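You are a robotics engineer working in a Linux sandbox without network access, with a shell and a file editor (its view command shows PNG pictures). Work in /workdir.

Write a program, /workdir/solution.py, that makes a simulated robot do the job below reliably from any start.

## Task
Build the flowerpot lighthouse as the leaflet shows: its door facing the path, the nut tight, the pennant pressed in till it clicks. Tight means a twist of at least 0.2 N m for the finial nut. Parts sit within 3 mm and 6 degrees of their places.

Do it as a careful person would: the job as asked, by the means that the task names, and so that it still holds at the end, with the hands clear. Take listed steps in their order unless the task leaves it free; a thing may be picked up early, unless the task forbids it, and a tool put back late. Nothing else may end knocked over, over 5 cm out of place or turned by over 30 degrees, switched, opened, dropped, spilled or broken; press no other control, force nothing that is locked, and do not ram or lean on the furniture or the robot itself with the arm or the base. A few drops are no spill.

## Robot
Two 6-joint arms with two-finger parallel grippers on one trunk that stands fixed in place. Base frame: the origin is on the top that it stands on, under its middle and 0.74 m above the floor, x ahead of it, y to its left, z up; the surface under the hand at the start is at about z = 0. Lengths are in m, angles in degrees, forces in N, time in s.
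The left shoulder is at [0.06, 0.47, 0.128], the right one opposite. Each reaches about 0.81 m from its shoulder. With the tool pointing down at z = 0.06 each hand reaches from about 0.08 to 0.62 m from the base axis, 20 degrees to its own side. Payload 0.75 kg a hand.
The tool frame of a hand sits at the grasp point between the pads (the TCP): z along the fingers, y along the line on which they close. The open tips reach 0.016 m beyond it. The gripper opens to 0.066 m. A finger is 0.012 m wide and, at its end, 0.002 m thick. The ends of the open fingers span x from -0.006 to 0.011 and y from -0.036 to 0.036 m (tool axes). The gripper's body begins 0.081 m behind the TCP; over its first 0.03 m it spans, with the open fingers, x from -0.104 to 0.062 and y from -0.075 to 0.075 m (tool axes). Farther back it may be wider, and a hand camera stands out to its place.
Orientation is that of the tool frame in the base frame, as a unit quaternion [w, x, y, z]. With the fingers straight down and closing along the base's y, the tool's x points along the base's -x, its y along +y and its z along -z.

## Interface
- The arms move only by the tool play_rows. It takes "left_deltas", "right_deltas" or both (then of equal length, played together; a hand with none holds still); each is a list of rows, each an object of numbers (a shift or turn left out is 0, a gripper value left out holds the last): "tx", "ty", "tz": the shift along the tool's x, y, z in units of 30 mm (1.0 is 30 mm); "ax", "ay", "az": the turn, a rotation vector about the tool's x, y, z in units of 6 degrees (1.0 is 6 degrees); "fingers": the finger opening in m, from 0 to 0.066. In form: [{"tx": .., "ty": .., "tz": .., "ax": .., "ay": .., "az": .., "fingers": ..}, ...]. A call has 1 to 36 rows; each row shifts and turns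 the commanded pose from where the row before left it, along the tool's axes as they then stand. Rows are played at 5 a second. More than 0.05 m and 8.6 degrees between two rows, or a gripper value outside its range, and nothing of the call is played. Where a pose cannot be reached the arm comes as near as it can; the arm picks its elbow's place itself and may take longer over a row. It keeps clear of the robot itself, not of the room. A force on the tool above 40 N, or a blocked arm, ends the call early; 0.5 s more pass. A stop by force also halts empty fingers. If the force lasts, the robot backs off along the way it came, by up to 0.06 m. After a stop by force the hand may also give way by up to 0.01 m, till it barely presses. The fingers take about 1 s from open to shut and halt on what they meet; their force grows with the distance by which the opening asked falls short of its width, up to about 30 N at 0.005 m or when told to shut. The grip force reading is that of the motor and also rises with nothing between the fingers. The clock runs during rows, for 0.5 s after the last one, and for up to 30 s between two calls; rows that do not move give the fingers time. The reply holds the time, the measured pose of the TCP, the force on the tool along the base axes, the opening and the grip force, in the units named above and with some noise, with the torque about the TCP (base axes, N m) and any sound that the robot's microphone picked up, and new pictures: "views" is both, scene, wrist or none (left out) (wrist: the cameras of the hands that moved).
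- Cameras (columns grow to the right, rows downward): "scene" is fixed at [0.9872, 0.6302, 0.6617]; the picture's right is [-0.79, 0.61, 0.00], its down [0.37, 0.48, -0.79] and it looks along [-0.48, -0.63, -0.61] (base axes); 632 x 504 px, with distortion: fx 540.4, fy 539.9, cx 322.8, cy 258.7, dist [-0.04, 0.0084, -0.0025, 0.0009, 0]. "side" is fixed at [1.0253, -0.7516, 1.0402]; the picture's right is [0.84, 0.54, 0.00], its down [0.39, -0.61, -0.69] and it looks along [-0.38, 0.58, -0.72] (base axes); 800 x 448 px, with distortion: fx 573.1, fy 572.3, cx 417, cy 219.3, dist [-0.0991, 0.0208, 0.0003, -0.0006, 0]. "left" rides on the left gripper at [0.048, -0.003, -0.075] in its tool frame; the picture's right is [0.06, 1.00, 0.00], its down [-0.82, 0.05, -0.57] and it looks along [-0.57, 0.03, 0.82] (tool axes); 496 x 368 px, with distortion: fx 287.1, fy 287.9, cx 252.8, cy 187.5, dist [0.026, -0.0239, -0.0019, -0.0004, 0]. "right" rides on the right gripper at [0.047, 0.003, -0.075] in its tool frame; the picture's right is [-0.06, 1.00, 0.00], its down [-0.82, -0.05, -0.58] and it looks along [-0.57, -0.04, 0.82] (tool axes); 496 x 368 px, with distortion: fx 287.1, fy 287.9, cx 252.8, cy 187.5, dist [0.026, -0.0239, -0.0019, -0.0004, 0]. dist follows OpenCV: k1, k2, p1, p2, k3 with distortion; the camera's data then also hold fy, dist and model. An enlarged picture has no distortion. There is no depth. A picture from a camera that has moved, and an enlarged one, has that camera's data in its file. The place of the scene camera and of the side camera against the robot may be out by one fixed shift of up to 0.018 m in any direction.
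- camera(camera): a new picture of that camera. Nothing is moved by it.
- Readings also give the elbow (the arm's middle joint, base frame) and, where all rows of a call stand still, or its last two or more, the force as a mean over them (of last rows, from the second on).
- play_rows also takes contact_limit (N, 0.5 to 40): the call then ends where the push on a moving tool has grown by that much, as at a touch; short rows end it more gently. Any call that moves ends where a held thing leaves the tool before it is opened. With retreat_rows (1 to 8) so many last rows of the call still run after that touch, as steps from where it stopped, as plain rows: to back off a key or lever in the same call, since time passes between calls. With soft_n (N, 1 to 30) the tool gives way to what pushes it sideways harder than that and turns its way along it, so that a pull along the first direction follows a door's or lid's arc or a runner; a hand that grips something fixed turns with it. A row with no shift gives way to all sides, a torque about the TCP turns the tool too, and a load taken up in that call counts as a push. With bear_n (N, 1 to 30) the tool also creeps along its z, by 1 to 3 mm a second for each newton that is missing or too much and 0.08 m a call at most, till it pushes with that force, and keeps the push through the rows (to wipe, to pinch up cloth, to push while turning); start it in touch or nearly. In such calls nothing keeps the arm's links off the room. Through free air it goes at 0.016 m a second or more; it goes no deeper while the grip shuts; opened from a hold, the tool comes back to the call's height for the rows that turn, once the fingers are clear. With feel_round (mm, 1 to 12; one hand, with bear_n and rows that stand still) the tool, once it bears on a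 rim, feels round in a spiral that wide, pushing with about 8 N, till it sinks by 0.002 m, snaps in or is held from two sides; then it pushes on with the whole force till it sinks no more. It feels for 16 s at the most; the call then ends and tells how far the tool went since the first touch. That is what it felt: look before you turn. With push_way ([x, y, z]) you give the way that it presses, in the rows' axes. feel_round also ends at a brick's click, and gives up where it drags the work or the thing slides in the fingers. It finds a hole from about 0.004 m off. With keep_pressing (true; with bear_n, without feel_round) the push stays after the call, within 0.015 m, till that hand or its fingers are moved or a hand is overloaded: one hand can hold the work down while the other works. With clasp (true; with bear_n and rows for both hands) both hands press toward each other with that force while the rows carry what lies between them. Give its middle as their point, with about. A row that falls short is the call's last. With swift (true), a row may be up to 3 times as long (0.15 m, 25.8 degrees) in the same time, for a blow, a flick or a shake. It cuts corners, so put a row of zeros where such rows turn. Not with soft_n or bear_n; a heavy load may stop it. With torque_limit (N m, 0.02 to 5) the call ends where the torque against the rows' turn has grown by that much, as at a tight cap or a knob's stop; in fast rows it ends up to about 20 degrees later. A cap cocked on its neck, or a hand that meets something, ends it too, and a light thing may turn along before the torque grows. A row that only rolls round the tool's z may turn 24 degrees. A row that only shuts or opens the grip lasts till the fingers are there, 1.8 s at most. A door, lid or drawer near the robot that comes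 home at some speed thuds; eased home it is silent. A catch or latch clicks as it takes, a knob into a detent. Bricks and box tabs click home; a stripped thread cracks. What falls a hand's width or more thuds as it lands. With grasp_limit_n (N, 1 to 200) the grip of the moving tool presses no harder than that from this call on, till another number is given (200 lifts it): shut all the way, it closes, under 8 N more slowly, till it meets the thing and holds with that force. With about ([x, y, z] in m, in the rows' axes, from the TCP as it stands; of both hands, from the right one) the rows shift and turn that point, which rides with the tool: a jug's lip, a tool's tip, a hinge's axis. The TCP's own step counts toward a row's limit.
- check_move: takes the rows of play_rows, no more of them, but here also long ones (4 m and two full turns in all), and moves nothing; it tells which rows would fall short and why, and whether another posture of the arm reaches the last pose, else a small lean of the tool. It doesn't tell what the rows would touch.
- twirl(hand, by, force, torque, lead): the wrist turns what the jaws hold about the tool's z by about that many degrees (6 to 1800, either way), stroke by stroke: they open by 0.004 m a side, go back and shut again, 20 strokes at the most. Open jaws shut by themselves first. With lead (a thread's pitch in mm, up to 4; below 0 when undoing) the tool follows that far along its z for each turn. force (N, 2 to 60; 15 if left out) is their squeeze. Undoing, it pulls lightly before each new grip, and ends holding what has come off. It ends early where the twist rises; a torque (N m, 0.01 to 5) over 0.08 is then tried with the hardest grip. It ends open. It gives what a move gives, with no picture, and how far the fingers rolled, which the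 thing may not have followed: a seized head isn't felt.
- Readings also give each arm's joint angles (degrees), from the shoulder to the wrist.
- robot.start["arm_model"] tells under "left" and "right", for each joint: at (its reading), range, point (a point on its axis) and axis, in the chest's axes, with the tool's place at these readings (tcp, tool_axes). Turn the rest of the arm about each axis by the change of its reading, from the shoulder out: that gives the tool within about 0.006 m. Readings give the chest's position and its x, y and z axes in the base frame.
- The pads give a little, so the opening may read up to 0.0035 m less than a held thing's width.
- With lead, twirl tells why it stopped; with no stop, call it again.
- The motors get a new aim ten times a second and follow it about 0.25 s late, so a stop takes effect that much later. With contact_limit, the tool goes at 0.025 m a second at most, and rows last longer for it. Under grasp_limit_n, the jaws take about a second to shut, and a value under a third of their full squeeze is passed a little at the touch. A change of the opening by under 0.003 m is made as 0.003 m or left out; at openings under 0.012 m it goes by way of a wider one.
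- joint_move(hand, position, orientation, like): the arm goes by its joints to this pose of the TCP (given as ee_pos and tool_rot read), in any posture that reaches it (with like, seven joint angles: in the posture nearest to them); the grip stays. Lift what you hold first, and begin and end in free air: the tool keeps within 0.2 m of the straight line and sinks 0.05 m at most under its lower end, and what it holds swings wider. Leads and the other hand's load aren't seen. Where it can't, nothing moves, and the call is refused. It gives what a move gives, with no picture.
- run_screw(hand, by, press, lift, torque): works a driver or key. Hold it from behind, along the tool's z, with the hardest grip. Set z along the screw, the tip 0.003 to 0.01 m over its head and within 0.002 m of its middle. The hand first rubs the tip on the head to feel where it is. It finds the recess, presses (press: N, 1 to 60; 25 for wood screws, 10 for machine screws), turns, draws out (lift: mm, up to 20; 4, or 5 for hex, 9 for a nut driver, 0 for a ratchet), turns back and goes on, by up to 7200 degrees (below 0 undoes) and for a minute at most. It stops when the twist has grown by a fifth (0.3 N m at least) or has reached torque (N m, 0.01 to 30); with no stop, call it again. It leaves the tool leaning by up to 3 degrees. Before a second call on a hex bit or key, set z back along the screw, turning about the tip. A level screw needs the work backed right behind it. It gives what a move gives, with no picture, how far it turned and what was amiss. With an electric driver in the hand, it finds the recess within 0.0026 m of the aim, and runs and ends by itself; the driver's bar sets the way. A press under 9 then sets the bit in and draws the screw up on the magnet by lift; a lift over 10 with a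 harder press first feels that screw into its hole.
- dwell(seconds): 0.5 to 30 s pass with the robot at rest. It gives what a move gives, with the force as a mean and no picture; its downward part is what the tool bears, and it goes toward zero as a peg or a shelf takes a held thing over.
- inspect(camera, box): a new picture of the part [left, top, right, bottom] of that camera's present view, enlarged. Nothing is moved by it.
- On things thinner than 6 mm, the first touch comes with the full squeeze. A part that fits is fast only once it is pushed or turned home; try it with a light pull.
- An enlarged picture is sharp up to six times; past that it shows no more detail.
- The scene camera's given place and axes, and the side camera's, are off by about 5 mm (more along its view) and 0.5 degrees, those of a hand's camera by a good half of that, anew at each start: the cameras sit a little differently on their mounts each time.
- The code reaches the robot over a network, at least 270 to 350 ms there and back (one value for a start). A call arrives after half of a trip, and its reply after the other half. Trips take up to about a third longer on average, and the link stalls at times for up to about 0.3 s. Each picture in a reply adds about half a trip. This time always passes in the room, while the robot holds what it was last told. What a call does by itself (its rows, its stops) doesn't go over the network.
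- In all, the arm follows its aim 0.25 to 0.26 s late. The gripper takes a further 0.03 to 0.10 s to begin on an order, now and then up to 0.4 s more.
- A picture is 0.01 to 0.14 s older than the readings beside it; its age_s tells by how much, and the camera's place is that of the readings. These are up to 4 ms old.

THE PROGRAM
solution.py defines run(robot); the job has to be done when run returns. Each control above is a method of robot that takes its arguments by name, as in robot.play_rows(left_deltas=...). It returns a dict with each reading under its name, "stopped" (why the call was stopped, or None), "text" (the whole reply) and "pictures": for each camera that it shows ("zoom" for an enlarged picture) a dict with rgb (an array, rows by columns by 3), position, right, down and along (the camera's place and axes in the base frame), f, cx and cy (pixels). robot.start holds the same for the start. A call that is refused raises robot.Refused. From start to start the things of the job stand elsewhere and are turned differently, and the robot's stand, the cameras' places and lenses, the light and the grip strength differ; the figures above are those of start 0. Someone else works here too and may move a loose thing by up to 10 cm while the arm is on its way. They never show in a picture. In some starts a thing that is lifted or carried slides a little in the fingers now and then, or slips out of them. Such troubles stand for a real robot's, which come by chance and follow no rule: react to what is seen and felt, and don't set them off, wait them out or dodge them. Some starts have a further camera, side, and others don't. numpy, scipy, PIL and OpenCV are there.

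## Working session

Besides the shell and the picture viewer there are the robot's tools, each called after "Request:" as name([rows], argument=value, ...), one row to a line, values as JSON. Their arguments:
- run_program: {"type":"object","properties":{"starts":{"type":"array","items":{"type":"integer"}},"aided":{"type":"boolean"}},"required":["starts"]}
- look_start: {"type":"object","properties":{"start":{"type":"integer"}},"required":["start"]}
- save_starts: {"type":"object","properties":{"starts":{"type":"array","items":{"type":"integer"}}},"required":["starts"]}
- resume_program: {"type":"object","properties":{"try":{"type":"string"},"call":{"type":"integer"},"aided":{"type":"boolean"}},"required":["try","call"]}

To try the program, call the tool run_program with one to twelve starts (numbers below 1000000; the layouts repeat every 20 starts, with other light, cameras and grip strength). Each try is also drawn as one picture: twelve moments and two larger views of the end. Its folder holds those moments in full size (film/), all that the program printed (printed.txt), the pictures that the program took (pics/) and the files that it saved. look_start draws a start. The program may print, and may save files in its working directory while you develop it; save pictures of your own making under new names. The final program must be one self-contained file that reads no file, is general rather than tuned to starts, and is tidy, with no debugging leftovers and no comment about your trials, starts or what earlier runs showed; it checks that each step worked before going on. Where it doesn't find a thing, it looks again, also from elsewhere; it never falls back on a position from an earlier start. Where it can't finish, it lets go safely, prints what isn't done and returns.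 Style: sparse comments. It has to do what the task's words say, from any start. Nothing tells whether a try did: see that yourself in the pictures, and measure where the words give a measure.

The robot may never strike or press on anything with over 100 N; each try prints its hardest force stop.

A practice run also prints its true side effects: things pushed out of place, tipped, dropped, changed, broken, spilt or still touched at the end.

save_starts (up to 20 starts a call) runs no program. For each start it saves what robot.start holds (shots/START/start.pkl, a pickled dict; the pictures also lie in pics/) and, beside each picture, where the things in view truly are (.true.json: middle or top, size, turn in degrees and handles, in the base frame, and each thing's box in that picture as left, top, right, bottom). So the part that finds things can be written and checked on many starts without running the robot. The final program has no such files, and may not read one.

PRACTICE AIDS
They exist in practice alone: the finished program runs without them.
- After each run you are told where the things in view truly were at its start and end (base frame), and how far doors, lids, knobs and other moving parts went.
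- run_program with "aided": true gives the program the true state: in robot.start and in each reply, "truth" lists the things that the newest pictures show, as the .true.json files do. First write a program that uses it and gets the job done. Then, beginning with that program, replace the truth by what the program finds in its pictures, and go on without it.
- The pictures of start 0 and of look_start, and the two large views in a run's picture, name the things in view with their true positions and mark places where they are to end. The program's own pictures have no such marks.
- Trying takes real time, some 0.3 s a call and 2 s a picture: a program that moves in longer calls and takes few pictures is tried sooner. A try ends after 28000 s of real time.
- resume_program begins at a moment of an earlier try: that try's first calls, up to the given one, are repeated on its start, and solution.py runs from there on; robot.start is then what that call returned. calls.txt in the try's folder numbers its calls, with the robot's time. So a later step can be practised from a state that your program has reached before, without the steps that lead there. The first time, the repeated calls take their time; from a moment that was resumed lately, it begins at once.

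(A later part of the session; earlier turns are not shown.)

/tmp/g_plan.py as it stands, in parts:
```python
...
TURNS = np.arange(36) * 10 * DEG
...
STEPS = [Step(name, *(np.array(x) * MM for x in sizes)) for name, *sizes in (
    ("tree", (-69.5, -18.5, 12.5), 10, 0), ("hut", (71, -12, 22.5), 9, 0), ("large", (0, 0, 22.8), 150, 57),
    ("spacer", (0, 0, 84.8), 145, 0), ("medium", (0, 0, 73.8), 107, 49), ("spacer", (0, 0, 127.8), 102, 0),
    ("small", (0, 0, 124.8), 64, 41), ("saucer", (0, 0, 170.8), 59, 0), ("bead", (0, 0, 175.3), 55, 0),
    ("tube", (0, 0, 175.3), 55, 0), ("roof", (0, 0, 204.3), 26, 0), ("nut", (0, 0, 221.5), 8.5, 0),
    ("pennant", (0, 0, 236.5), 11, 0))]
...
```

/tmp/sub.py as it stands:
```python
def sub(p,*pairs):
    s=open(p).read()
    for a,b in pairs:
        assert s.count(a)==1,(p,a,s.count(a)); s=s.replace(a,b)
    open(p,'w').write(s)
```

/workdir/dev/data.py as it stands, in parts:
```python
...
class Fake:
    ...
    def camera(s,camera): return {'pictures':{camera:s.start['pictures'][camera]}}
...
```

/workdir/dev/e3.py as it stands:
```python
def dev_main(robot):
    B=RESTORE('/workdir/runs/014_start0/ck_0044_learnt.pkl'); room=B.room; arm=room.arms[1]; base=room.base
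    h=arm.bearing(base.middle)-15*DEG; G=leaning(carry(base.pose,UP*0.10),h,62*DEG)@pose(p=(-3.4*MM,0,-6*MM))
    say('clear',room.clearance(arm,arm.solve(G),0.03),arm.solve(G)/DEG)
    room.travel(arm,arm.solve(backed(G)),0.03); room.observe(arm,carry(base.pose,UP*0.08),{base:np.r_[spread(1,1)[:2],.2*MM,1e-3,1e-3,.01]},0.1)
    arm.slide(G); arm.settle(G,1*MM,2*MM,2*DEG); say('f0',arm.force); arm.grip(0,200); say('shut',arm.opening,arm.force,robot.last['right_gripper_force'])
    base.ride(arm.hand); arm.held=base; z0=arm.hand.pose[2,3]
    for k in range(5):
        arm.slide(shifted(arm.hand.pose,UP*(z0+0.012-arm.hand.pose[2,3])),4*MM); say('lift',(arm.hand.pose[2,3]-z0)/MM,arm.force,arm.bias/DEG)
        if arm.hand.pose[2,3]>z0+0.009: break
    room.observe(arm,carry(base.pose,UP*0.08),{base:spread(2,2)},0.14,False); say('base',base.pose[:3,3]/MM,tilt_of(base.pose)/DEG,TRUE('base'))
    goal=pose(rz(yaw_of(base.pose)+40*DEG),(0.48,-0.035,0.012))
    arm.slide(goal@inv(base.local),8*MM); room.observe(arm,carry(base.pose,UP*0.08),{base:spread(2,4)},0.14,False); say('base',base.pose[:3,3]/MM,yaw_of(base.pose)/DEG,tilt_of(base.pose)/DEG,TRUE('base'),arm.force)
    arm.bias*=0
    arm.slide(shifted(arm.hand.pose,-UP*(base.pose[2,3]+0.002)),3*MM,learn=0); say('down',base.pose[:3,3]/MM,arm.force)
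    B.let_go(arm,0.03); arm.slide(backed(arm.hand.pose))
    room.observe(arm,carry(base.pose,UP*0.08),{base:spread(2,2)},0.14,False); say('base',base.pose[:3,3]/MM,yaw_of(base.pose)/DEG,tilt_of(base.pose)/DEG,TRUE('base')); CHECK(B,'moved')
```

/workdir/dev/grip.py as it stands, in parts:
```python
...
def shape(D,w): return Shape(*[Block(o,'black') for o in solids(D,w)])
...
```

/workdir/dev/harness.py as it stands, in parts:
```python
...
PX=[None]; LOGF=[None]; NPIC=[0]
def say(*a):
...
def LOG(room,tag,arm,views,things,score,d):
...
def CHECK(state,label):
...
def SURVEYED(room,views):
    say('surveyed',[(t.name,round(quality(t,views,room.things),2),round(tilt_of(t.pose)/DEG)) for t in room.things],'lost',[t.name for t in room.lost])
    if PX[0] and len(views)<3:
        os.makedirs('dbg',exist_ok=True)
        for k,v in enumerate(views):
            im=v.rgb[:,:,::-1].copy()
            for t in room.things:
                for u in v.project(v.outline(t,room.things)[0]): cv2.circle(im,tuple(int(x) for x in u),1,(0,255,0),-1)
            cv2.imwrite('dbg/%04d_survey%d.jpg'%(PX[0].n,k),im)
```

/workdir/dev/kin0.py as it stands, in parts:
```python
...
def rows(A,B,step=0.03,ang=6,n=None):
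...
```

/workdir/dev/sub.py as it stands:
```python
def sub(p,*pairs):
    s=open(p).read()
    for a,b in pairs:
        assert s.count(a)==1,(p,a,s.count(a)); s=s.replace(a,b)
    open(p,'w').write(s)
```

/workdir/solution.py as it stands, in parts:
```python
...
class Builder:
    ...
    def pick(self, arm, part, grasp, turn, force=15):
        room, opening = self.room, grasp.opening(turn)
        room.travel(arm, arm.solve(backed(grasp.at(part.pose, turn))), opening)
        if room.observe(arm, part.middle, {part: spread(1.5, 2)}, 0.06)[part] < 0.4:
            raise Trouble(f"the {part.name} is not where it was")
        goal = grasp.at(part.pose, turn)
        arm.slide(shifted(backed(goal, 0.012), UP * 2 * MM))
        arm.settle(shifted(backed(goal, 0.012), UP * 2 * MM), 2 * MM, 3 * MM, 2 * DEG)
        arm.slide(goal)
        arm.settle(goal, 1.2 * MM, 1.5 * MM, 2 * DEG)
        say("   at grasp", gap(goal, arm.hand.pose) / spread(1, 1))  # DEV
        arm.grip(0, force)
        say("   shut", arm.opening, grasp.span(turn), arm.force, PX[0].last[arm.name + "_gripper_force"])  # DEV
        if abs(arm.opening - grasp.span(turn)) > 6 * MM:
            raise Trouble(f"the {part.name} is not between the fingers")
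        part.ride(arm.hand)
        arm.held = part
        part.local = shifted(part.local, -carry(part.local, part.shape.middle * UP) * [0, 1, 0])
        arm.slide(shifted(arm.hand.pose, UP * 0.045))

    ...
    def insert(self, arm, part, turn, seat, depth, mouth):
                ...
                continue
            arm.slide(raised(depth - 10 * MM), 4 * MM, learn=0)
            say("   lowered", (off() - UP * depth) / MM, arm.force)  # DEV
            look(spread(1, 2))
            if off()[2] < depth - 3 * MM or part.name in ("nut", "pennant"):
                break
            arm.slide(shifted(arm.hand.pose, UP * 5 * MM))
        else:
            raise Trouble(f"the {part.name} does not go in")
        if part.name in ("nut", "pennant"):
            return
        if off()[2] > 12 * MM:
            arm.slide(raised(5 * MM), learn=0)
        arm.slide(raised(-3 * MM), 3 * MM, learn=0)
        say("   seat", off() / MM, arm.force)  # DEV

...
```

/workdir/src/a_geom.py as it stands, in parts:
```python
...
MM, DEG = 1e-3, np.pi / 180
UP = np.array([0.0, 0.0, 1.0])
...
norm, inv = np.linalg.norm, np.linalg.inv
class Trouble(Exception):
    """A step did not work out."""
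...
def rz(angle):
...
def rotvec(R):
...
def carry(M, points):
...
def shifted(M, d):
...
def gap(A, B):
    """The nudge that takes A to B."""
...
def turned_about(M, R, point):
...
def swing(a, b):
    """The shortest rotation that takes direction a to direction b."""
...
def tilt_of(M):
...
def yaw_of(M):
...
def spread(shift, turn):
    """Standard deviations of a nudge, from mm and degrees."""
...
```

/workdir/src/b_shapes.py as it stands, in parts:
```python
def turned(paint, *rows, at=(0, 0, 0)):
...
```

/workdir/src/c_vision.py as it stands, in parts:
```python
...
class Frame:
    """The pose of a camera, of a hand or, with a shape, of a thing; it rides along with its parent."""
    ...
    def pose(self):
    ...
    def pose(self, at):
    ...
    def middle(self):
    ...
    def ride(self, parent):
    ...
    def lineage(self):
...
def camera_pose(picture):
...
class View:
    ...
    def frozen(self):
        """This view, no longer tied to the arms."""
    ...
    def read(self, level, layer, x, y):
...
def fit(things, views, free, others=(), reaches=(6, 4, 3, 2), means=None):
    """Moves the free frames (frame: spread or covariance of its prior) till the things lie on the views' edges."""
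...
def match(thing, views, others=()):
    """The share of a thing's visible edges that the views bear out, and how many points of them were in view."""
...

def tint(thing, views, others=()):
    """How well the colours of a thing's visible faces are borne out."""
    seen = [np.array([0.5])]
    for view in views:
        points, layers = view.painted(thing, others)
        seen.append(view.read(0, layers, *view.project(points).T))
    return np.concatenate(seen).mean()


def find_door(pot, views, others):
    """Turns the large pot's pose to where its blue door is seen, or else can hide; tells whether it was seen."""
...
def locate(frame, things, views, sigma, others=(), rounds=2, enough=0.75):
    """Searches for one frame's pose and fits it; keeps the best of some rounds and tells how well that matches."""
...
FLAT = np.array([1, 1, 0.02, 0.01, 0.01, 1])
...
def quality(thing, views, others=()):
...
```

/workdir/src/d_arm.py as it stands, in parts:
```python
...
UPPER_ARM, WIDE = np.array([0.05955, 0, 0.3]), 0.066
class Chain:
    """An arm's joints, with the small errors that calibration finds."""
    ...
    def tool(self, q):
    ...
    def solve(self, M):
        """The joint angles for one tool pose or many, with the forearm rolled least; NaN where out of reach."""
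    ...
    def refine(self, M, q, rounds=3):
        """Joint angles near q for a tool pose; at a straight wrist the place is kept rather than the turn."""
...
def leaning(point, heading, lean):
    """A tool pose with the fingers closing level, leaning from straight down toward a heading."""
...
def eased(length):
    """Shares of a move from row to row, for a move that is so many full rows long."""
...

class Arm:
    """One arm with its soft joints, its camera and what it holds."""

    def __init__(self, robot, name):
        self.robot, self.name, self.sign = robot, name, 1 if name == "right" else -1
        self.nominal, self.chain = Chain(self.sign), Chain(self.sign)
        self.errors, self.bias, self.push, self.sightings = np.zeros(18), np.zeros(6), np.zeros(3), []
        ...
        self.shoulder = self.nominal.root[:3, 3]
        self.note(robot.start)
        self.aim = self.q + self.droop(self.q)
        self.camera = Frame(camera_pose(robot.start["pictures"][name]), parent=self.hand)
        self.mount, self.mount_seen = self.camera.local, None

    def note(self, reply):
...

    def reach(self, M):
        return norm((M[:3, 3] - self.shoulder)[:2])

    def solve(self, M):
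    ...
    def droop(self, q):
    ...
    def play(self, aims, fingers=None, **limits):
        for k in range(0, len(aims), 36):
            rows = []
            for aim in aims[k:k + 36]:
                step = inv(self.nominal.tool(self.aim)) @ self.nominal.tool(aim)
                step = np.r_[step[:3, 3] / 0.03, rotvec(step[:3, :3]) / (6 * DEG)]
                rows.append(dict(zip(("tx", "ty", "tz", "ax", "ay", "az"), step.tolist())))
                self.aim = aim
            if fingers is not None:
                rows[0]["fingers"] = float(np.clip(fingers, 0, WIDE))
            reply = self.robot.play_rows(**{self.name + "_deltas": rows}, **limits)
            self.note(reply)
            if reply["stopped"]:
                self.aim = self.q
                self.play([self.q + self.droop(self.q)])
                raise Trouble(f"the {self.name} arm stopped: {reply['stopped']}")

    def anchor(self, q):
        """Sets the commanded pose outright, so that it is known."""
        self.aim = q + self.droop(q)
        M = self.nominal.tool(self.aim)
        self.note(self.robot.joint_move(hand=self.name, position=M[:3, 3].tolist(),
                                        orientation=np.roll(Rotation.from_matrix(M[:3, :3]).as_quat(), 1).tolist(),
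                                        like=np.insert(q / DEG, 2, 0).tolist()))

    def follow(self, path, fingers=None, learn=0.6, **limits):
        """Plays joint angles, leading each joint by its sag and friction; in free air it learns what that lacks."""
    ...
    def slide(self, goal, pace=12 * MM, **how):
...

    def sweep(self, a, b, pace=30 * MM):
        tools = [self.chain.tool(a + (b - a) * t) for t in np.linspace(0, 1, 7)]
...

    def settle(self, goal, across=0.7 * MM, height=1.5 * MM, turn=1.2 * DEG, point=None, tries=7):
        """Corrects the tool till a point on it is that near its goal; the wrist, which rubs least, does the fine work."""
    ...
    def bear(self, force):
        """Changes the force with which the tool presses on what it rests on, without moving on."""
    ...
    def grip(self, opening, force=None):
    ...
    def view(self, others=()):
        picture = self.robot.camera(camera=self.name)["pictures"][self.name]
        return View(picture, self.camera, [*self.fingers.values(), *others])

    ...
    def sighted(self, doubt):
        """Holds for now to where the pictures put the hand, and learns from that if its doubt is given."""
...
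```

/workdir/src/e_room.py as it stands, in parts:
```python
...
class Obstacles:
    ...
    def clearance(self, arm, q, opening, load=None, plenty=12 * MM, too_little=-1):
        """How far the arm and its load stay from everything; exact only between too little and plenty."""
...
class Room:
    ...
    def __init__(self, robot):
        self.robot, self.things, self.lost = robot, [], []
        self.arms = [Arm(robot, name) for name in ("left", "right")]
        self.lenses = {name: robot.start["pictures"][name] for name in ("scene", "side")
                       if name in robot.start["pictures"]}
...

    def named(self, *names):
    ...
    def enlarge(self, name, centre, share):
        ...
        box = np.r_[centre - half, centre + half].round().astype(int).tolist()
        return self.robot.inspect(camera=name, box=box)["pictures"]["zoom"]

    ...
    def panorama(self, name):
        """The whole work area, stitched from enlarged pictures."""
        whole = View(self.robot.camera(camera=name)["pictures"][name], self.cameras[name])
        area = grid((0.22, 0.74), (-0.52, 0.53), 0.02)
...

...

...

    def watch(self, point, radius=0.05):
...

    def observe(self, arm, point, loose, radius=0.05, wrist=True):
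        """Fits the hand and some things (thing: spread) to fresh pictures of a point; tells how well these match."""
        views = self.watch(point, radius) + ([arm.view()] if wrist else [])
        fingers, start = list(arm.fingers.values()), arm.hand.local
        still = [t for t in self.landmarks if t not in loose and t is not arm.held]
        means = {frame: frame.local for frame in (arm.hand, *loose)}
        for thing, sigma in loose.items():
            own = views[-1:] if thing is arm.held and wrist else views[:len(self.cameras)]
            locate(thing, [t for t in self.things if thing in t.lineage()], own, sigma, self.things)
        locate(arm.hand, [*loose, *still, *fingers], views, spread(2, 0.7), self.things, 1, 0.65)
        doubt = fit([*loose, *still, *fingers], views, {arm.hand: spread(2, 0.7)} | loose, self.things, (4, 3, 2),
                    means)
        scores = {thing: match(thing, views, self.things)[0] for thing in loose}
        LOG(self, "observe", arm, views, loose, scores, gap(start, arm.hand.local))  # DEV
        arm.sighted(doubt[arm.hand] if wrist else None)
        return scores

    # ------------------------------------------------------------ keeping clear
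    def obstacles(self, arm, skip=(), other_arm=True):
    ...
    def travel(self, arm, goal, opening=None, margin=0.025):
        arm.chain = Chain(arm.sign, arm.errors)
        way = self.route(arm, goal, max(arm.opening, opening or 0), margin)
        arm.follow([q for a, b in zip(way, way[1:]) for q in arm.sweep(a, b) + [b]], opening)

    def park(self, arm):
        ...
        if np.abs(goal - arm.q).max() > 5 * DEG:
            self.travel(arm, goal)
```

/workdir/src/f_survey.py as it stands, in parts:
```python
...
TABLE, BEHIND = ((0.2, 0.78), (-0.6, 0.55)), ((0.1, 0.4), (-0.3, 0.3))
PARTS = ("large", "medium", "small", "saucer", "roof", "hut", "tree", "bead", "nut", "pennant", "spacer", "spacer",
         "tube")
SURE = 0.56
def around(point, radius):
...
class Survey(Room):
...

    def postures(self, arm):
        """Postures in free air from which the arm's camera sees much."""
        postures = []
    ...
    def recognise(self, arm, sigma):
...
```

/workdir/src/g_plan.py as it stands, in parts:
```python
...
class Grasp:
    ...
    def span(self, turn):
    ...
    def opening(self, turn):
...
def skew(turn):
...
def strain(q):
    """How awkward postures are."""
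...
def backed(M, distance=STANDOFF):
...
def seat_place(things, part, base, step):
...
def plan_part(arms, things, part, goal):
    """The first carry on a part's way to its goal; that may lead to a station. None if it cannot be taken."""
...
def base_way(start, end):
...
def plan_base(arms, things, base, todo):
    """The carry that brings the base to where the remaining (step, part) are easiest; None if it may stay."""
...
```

```bash
cd /workdir; python3 - <<'EOF'
exec(open('/workdir/dev/sub.py').read())
sub('src/d_arm.py',
('''class Arm:
    """One arm with''','''class Link:
    """The robot's controls, with a record of what its microphone has picked up."""

    def __init__(self, robot):
        self.robot, self.start, self.heard, self.arms = robot, robot.start, "", []

    def call(self, control, **arguments):
        try:
            reply = getattr(self.robot, control)(**arguments)
        except self.robot.Refused as refusal:
            raise Trouble(f"{control} was refused: {refusal}") from None
        self.heard += str(reply.get("heard", ""))
        return reply


class Arm:
    """One arm with'''),
('''    def __init__(self, robot, name):
        self.robot, self.name, self.sign = robot, name, 1 if name == "right" else -1
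''','''    def __init__(self, link, name):
        self.link, self.name, self.sign = link, name, 1 if name == "right" else -1
'''),
('self.note(robot.start)','self.note(link.start)'),
('camera_pose(robot.start["pictures"][name])','camera_pose(link.start["pictures"][name])'),
('''            rows = []
            for aim in aims[k:k + 36]:
                step = inv(self.nominal.tool(self.aim)) @ self.nominal.tool(aim)
                step = np.r_[step[:3, 3] / 0.03, rotvec(step[:3, :3]) / (6 * DEG)]
                rows.append(dict(zip(("tx", "ty", "tz", "ax", "ay", "az"), step.tolist())))
                self.aim = aim
            if fingers is not None:
                rows[0]["fingers"] = float(np.clip(fingers, 0, WIDE))
            reply = self.robot.play_rows(**{self.name + "_deltas": rows}, **limits)
            self.note(reply)
            if reply["stopped"]:
                self.aim = self.q
                self.play([self.q + self.droop(self.q)])
                raise Trouble(f"the {self.name} arm stopped: {reply['stopped']}")
''','''            tools, rows = [self.nominal.tool(aim) for aim in (self.aim, *aims[k:k + 36])], []
            for step in inv(tools[:-1]) @ tools[1:]:
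                step = np.r_[step[:3, 3] / 0.03, rotvec(step[:3, :3]) / (6 * DEG)]
                rows.append(dict(zip(("tx", "ty", "tz", "ax", "ay", "az"), step.tolist())))
            if fingers is not None:
                rows[0]["fingers"] = float(np.clip(fingers, 0, WIDE))
            reply = self.link.call("play_rows", **{self.name + "_deltas": rows}, **limits)
            self.aim = aims[k:k + 36][-1]
            self.note(reply)
            if reply["stopped"]:
                for arm in self.link.arms:  # a stop sets both arms' commands to where they are
                    arm.note(reply)
                    arm.aim, arm.push, arm.adrift = arm.q, np.zeros(3), True
                self.play([self.q + self.droop(self.q)])
                raise Trouble(f"the {self.name} arm stopped: {reply['stopped']}")
'''),
('''        self.aim = q + self.droop(q)
        M = self.nominal.tool(self.aim)
        self.note(self.robot.joint_move(hand=self.name, position=M[:3, 3].tolist(),
                                        orientation=np.roll(Rotation.from_matrix(M[:3, :3]).as_quat(), 1).tolist(),
                                        like=np.insert(q / DEG, 2, 0).tolist()))
''','''        self.bias = np.zeros(6)
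        aim = q + self.droop(q)
        M = self.nominal.tool(aim)
        self.note(self.link.call("joint_move", hand=self.name, position=M[:3, 3].tolist(),
                                 orientation=np.roll(Rotation.from_matrix(M[:3, :3]).as_quat(), 1).tolist(),
                                 like=np.insert(q / DEG, 2, 0).tolist()))
        self.aim, self.adrift = aim, False
'''),
('''        self.aim = self.q + self.droop(self.q)
        self.camera''','''        self.aim, self.adrift = self.q + self.droop(self.q), False
        self.camera'''),
('''    def sweep(self, a, b''','''    def lower(self, goal):
        """Comes down till what is held rests at its goal."""
        for beyond in (3 * MM, 5 * MM, 8 * MM):
            self.slide(shifted(goal, -UP * beyond), 3 * MM, learn=0)
            if self.hand.pose[2, 3] < goal[2, 3] + 1.5 * MM:
                break

    def swivel(self, M, axis, angle, sink=0, **how):
        """Turns the hand from a pose about an upright axis."""
        q, path = self.q, []
        for t in eased(abs(angle) / (4 * DEG)):
            path.append(q := self.chain.refine(shifted(turned_about(M, rz(angle * t), axis), -UP * sink * t), q))
        self.follow(path, **how)

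    def sweep(self, a, b'''),
('self.robot.camera(camera=self.name)','self.link.call("camera", camera=self.name)'),
('''    def reach(self, M):''','''    def spot(self, part):
        """A part's pose as this hand holds it."""
        return part.local

    def reach(self, M):'''),
('''    def spot(self, part):
        """A part's pose as this hand holds it."""
        return part.local

''',''))
sub('src/e_room.py',
('''        self.robot, self.things, self.lost = robot, [], []
        self.arms = [Arm(robot, name) for name in ("left", "right")]
''','''        self.link, self.things, self.lost = Link(robot), [], []
        self.arms = self.link.arms = [Arm(self.link, name) for name in ("left", "right")]
'''),
('self.robot.inspect(camera=name, box=box)','self.link.call("inspect", camera=name, box=box)'),
('self.robot.camera(camera=name)','self.link.call("camera", camera=name)'),
('''    def observe(self, arm, point, loose, radius=0.05, wrist=True):
        """Fits the hand and some things (thing: spread) to fresh pictures of a point; tells how well these match."""
        views = self.watch(point, radius) + ([arm.view()] if wrist else [])
        fingers, start = list(arm.fingers.values()), arm.hand.local
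        still = [t for t in self.landmarks if t not in loose and t is not arm.held]
        means = {frame: frame.local for frame in (arm.hand, *loose)}
        for thing, sigma in loose.items():
            own = views[-1:] if thing is arm.held and wrist else views[:len(self.cameras)]
            locate(thing, [t for t in self.things if thing in t.lineage()], own, sigma, self.things)
        locate(arm.hand, [*loose, *still, *fingers], views, spread(2, 0.7), self.things, 1, 0.65)
        doubt = fit([*loose, *still, *fingers], views, {arm.hand: spread(2, 0.7)} | loose, self.things, (4, 3, 2),
                    means)
        scores = {thing: match(thing, views, self.things)[0] for thing in loose}
        LOG(self, "observe", arm, views, loose, scores, gap(start, arm.hand.local))  # DEV
        arm.sighted(doubt[arm.hand] if wrist else None)
        return scores
''','''    def family(self, thing):
        return [t for t in self.things if thing in t.lineage()]

    def observe(self, arm, point, loose, radius=0.06):
        """Fits the hand and some things (thing: spread) to fresh pictures of a point, and gives the pictures."""
        views = self.watch(point, radius) + [arm.view()]
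        seen = [*{*loose, *self.landmarks}, *arm.fingers.values()]
        means, best = {frame: frame.local for frame in (arm.hand, *loose)}, (-1,)
        for scale in (1, 3, 7):
            for thing, sigma in loose.items():
                own = views[-1:] if thing is arm.held else views[:-1] if scale < 5 else views
                locate(thing, self.family(thing), own, sigma * scale, self.things, enough=0.68)
            locate(arm.hand, seen, views, spread(2, 0.7), self.things, 1, 0.6)
            free = {arm.hand: spread(2, 0.7)} | {thing: sigma * scale for thing, sigma in loose.items()}
            doubt = fit(seen, views, free, self.things, (4, 3, 2), means)[arm.hand]
            scores = {thing: borne_out(self.family(thing), views, self.things) for thing in loose}
            if min(scores.values()) > best[0]:
                best = min(scores.values()), scores, doubt, {frame: frame.local for frame in means}
            for frame in means:
                frame.local = means[frame]
            if best[0] > 0.55:
                break
        least, scores, doubt, poses = best
        for frame in poses if least > 0.42 else ():
            frame.local = poses[frame]
        LOG(self, "observe%d" % scale, arm, views, loose, scores, gap(means[arm.hand], arm.hand.local))  # DEV
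        if least <= 0.42:
            raise Trouble(f"the {min(scores, key=scores.get).name} is not where it should be")
        arm.sighted(doubt)
        return views
'''),
('''        arm.chain = Chain(arm.sign, arm.errors)
''','''        if goal is None:
            raise Trouble(f"the {arm.name} arm does not reach")
        arm.chain = Chain(arm.sign, arm.errors)
'''),
('''            self.travel(arm, goal)''','''            self.travel(arm, goal)
        if arm.adrift:
            arm.anchor(goal)'''))
sub('src/c_vision.py',
('''def tint(thing''','''def borne_out(things, views, others=()):
    """The share of some things' visible edges that the views bear out; what is hidden gets the benefit of the doubt."""
    scores, counts = np.array([match(thing, views, others) for thing in things]).T
    return (scores @ (counts + 10) + 5) / (counts.sum() + 10)


def tint(thing'''))
sub('src/f_survey.py',
('''    def postures(self, arm):''','''    def review(self, point, radius=0.14):
        """Checks the things round a point against fresh pictures, and looks for those that have moved."""
        views = self.watch(point, radius)
        for thing in self.named("base", *PARTS):
            edges, colour = borne_out([thing], views, self.things), tint(thing, views, self.things)
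            REVIEWED(self, thing, views, edges, colour)  # DEV
            if thing in self.things and (edges < 0.42 or colour < 0.42):
                self.find(thing)
        return views

    def outlooks(self, point, size):
        """Pictures and the areas to search in them, ever wider."""
        yield self.watch(point, size + 0.03), around(point, 0.015)
        yield self.watch(point * [1, 1, 0], 0.15), around(point, 0.13)
        for arm in self.arms:
            self.park(arm)
        views = [self.panorama(name).frozen() for name in self.cameras]
        yield views, TABLE
        for arm in sorted(self.arms, key=lambda a: a.reach(pose(p=point))):
            for q in self.postures(arm)[::7]:
                self.travel(arm, q, margin=0.04)
                if view := self.recognise(arm, spread(3, 1)):
                    yield [*views, view], TABLE
            self.park(arm)

    def guesses(self, thing):
        return [thing.pose]

    def find(self, thing):
        """Looks for a thing till it is found; else it counts as lost."""
        family = self.family(thing) or [thing]
        self.things = [t for t in self.things if t not in family]
        self.lost += [t for t in family if t not in self.lost]
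        thing.ride(None)
        for views, area in self.outlooks(thing.middle, thing.shape.size):
            found = [self.best(thing.name, views, area)]
            for guess in (Frame(at, thing.shape, thing.name) for at in self.guesses(thing)):
                locate(guess, [guess], views, spread(2, 3), self.things, 1)
                found.append((quality(guess, views, self.things) + 0.02, guess))
            score, best = max(found, key=lambda f: f[0])
            FOUND(self, thing, best, score, views)  # DEV
            if score > SURE:
                thing.pose = best.pose
                self.things += family
                self.lost = [t for t in self.lost if t not in family]
                return

    def vantage(self, point, normal):
        """An arm and a posture in which its camera looks squarely at a spot on a surface."""
        options = []
        for arm, heading, lean, distance in itertools.product(self.arms, TURNS, (10, 25, 40), (0.17, 0.22)):
            M = leaning(np.zeros(3), heading, lean * DEG)
            eye = M @ arm.mount
            if (facing := -eye[:3, 2] @ normal) > 0.3:
                q = arm.chain.solve(shifted(M, point - carry(eye, UP * distance)))
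                options.append((strain(q) / 10 - facing + distance, arm, q))
        for cost, arm, q in sorted(options, key=lambda o: o[0]):
            if cost < 1 and self.obstacles(arm, other_arm=False).clearance(arm, q, WIDE, None, 0.02) > 0.015:
                return arm, q
        raise Trouble("no camera can look there")

    def postures(self, arm):'''))
EOF
cat > src/h_job.py <<'EOF'


# ---------------------------------------------------------------- the job

ON_TABLE = np.r_[0.7 * MM, 0.7 * MM, 0.2 * MM, 0.05 * DEG, 0.05 * DEG, 0.3 * DEG]
ON_THREAD = np.r_[0.4 * MM, 0.4 * MM, 0.7 * MM, 0.1 * DEG, 0.1 * DEG, 0.1 * DEG]
PITCH, HARDEST = 1.25 * MM, 200
FORCES = {"base": HARDEST, "nut": 20, "pennant": HARDEST}


class Builder(Survey):
    """Puts the parts together in the leaflet's order."""

    def __init__(self, robot):
        super().__init__(robot)
        self.steps, self.done, self.plan = {}, [], None

    @property
    def todo(self):
        return [(step, part) for part, step in self.steps.items() if part not in self.done]

    def build(self):
        self.persist(self.survey)
        for step in STEPS:
            self.steps[next(t for t in self.things + self.lost if t.name == step.name and t not in self.steps)] = step
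        CHECK(self, "surveyed")  # DEV
        self.finish()

    def finish(self):
        for _ in range(2 * len(STEPS)):
            if not self.todo:
                self.persist(self.inspect)
                if not self.todo:
                    return
            self.persist(self.mount, *self.todo[0])
            CHECK(self, self.done[-1].name)  # DEV

    def persist(self, job, *arguments):
        for attempt in range(7):
            try:
                if attempt:
                    self.recover()
                return job(*arguments)
            except Trouble as trouble:
                print(trouble)
                say("TROUBLE", trouble, traceback.extract_tb(trouble.__traceback__)[1:][-4:] and [f.name for f in traceback.extract_tb(trouble.__traceback__)])  # DEV
        raise Trouble("giving up")

    def inspect(self):
        for arm in self.arms:
            self.park(arm)
        self.review(self.base.middle)
        self.done = [part for part in self.done if part in self.things and self.seated(part)]

    def mount(self, step, part):
        self.review(self.base.middle)
        if part in self.things and not self.seated(part):
            self.review(part.middle)
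        for thing in [t for t in self.lost if t is part or t.name == "base"]:
            self.find(thing)
            if thing in self.lost:
                raise Trouble(f"the {thing.name} is nowhere to be seen")
        for _ in range(4):
            if not self.seated(part):
                if part.name in ("tree", "hut", "large"):
                    self.arrange_base()
                self.move(step, part)
        if not self.seated(part):
            raise Trouble(f"the {part.name} does not reach its seat")
        part.ride(self.base)
        if last_touch := {"large": self.face_path, "nut": self.tighten, "pennant": self.press_home}.get(part.name):
            last_touch(part)
        self.done.append(part)
        say("DONE", part.name, self.offset(part) / MM, tilt_of(part.local) / DEG, yaw_of(part.local) / DEG)  # DEV

    def offset(self, part):
        """Where a part's mouth is, from where it will be when the part is seated."""
        step = self.steps[part]
        return carry(inv(self.base.pose) @ part.pose, UP * step.mouth) - step.seat - UP * step.mouth

    def seated(self, part):
        off, at = self.offset(part), inv(self.base.pose) @ part.pose
        if part.name in ("nut", "pennant"):
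            return norm(off[:2]) < 3 * MM and abs(off[2]) < 0.01 and tilt_of(at) < 10 * DEG
        askew = part.name == "hut" and abs(np.sin(yaw_of(at))) > 0.08
        return norm(off[:2]) < 2 * MM and abs(off[2]) < 2 * MM and tilt_of(at) < 4.5 * DEG and not askew

    def guesses(self, thing):
        if (step := self.steps.get(thing)) is None or not self.named("base") or thing not in self.done + [self.todo[0][1]]:
            return [thing.pose]
        spin = rz(yaw_of(inv(self.base.pose) @ thing.pose))
        return [thing.pose] + [self.base.pose @ pose(spin, step.seat + UP * z) for z in np.arange(0, step.depth, 7 * MM)]

    # ------------------------------------------------------------ taking and leaving

    def approach(self, arm, part, grasp, turn):
        for other in self.arms:
            if other is not arm:
                self.park(other)
        self.travel(arm, arm.solve(backed(grasp.at(part.pose, turn))), grasp.opening(turn))
        on_base = part is self.base or part.parent is self.base
        views = self.observe(arm, part.middle, {self.base: ON_TABLE * 2} * on_base if False else
                             ({self.base: ON_TABLE * 2} if on_base else {}) | ({} if part is self.base else {part: spread(1.5, 2)}),
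                             0.13 if part is self.base else 0.06)
        goal = grasp.at(part.pose, turn)
        if part.name == "large":
            find_door(part, views, self.things)
        near = shifted(backed(goal, 0.014), UP * 2 * MM)
        arm.slide(near)
        arm.settle(near, 2 * MM, 3 * MM, 2 * DEG)
        arm.slide(goal)
        arm.settle(goal, 1.2 * MM, 1.5 * MM, 2 * DEG, tries=5)
        say("   at grasp", gap(goal, arm.hand.pose) / spread(1, 1), arm.force)  # DEV

    def seize(self, arm, part, grasp, turn, force):
        arm.grip(0, force)
        say("   shut", arm.opening / MM, grasp.span(turn) / MM, arm.force, PX[0].last[arm.name + "_gripper_force"])  # DEV
        if not -4.5 * MM < arm.opening - grasp.span(turn) < 6 * MM:
            arm.grip(grasp.opening(turn))
            raise Trouble(f"the {part.name} is not between the fingers")
        if part.name == "hut":
            part.pose = part.pose @ pose(rz(skew(turn)))
        if part.parent is not self.base and part is not self.base:
            held = inv(arm.hand.pose) @ part.pose
            part.pose = arm.hand.pose @ shifted(held, -carry(held, UP * grasp.height) * [0, 1, 0])
        part.ride(arm.hand)
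        arm.held = part

    def pick(self, part, plan):
        arm, self.plan = plan.arm, plan
        say("PLAN", part.name, arm.name, round(plan.cost, 1), "lean", round(plan.grasp.lean / DEG), plan.grasp.flip, plan.grasp.height / MM, round(plan.turn / DEG), round(plan.end_turn / DEG), plan.end.at[:3, 3] / MM)  # DEV
        part.pose = plan.start.at
        self.approach(arm, part, plan.grasp, plan.turn)
        self.seize(arm, part, plan.grasp, plan.turn, FORCES.get(part.name, 15))

    def let_go(self, arm):
        """Opens the fingers and draws them back."""
        arm.grip(arm.opening + 14 * MM)
        arm.play([arm.aim] * 2)
        if arm.held:
            arm.held.ride(None)
        arm.held = None
        arm.slide(backed(arm.hand.pose))

    def move(self, step, part):
        """Takes a part to its seat, or to a station on the way there."""
        if part.name == "large":
            find_door(part, self.watch(part.middle, 0.06), self.things)
        seat = seat_place(self.things, part, self.base.pose, step)
        if not (plan := plan_part(self.arms, self.things, part, seat)):
            raise Trouble(f"no hand can take the {part.name}")
        arm = plan.arm
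        self.pick(part, plan)
        arm.slide(shifted(arm.hand.pose, UP * plan.start.rise))
        if plan.end is seat:
            self.insert(arm, part, plan.grasp.at(seat.at, plan.end_turn))
        else:
            self.set_down(arm, plan.end.at, plan.grasp.at(plan.end.at, plan.end_turn))
        self.let_go(arm)
        if plan.end is seat and part.name not in ("nut", "pennant") and self.offset(part)[2] < step.depth - 2 * MM:
            part.pose = shifted(part.pose, -UP * self.offset(part)[2])
        self.observe(arm, part.middle, {part: spread(1.5, 2.5), self.base: ON_TABLE}, 0.07)
        say("   left at", self.offset(part) / MM, tilt_of(part.pose) / DEG)  # DEV

    def set_down(self, arm, at, hand):
        """Rests what is held at a pose; the hand's planned pose tells how it is turned."""
        part = arm.held
        self.travel(arm, arm.solve(shifted(hand, UP * 0.04)))
        self.observe(arm, part.middle - UP * 0.015, {part: spread(1.5, 3)}, 0.07)
        held = hand @ part.local
        goal = pose(swing(held[:3, 2], at[:3, 2]) @ held[:3, :3], at[:3, 3]) @ inv(part.local)
        if (q := arm.solve(goal)) is None or self.obstacles(arm).clearance(arm, q, arm.opening) < -MM:
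            goal = shifted(hand, UP * max(at[2, 3] - held[2, 3], 0))
        arm.slide(shifted(goal, UP * 7 * MM))
        arm.settle(shifted(goal, UP * 6 * MM), 2 * MM, 2.5 * MM, 1 * DEG)
        arm.lower(goal)

    def insert(self, arm, part, hand):
        """Brings what is held over its seat, lines it up by eye and lets it down."""
        step, base = self.steps[part], self.base
        shallow, arrival = step.depth < 0.02, inv(base.pose) @ hand

        def raised(height):
            spin = yaw_of(arrival @ part.local)
            right = np.round(spin / np.pi) * np.pi if part.name == "hut" else 0
            if part.name in ("hut", "large", "pennant") and abs(spin - right) < 12 * DEG:
                spin = right
            return base.pose @ pose(rz(spin), step.seat + UP * height) @ inv(part.local)

        def look(sigma):
            point = carry(base.pose, step.seat + UP * (self.offset(part)[2] + part.shape.middle[2] / 2))
            views = self.observe(arm, point, {part: sigma, base: ON_TABLE})
            say("   seen", (self.offset(part) - UP * step.depth) / MM, tilt_of(part.pose) / DEG, arm.force)  # DEV
            return views

        self.travel(arm, arm.solve(raised(step.depth + step.mouth + 0.02)))
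        look(spread(1.5, 3))
        if (q := arm.solve(raised(0))) is None or self.obstacles(arm).clearance(arm, q, arm.opening) < -2 * MM:
            raise Trouble(f"the {part.name} sits badly in the fingers")
        for _ in range(9):
            if self.offset(part)[2] > step.depth + 10 * MM:
                arm.slide(raised(step.depth + 6 * MM))
            arm.settle(raised(step.depth + 4 * MM), 0.5 * MM, 2 * MM, 1.2 * DEG, carry(part.pose, UP * step.mouth))
            look(spread(0.5, 1))
            if norm(self.offset(part)[:2]) > 1 * MM:
                continue
            arm.slide(raised(step.depth - 10 * MM), 4 * MM, learn=0)
            look(spread(1, 2))
            if self.offset(part)[2] < step.depth - (0.5 * MM if part.name in ("nut", "pennant") else 3 * MM):
                break
            arm.slide(shifted(arm.hand.pose, UP * 5 * MM))
        else:
            raise Trouble(f"the {part.name} does not go in")
        if part.name == "nut":
            self.start_thread(arm, part)
        elif part.name == "pennant":
            self.push(arm, 9)
        else:
            if self.offset(part)[2] > 12 * MM:
                arm.slide(raised(5 * MM), learn=0)
            arm.lower(raised(0)) if not shallow else arm.slide(raised(-3 * MM), 3 * MM, learn=0)
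        say("   seat", self.offset(part) / MM, arm.force)  # DEV

    def arrange_base(self):
        """Carries the base, by its rod, to where both hands reach it well."""
        base = self.base
        for _ in range(3):
            if not (plan := plan_base(self.arms, self.things, base, [t for t in self.todo if t[1] in self.things])):
                return
            arm, bias = plan.arm, plan.arm.bias
            self.pick(base, plan)
            way = [at @ inv(base.local) for at in base_way(base.pose, plan.end.at)]
            lifted = shifted(arm.hand.pose, UP * BASE_LIFT)
            arm.bear(UP * 6)
            arm.slide(lifted, 4 * MM)
            arm.settle(lifted, 4 * MM, 3 * MM, 2 * DEG)
            say("   lifted", gap(lifted, arm.hand.pose) / spread(1, 1), arm.force)  # DEV
            arm.follow(list(itertools.accumulate(way, lambda q, M: arm.chain.refine(M, q), initial=arm.q))[1:])
            arm.lower(plan.end.at @ inv(base.local))
            arm.bias = bias
            self.let_go(arm)
            self.observe(arm, base.middle, {base: spread(3, 2) * FLAT}, 0.14)
            say("   base", gap(plan.end.at, base.pose) / spread(1, 1))  # DEV
EOF
```

```text
(no output)
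```

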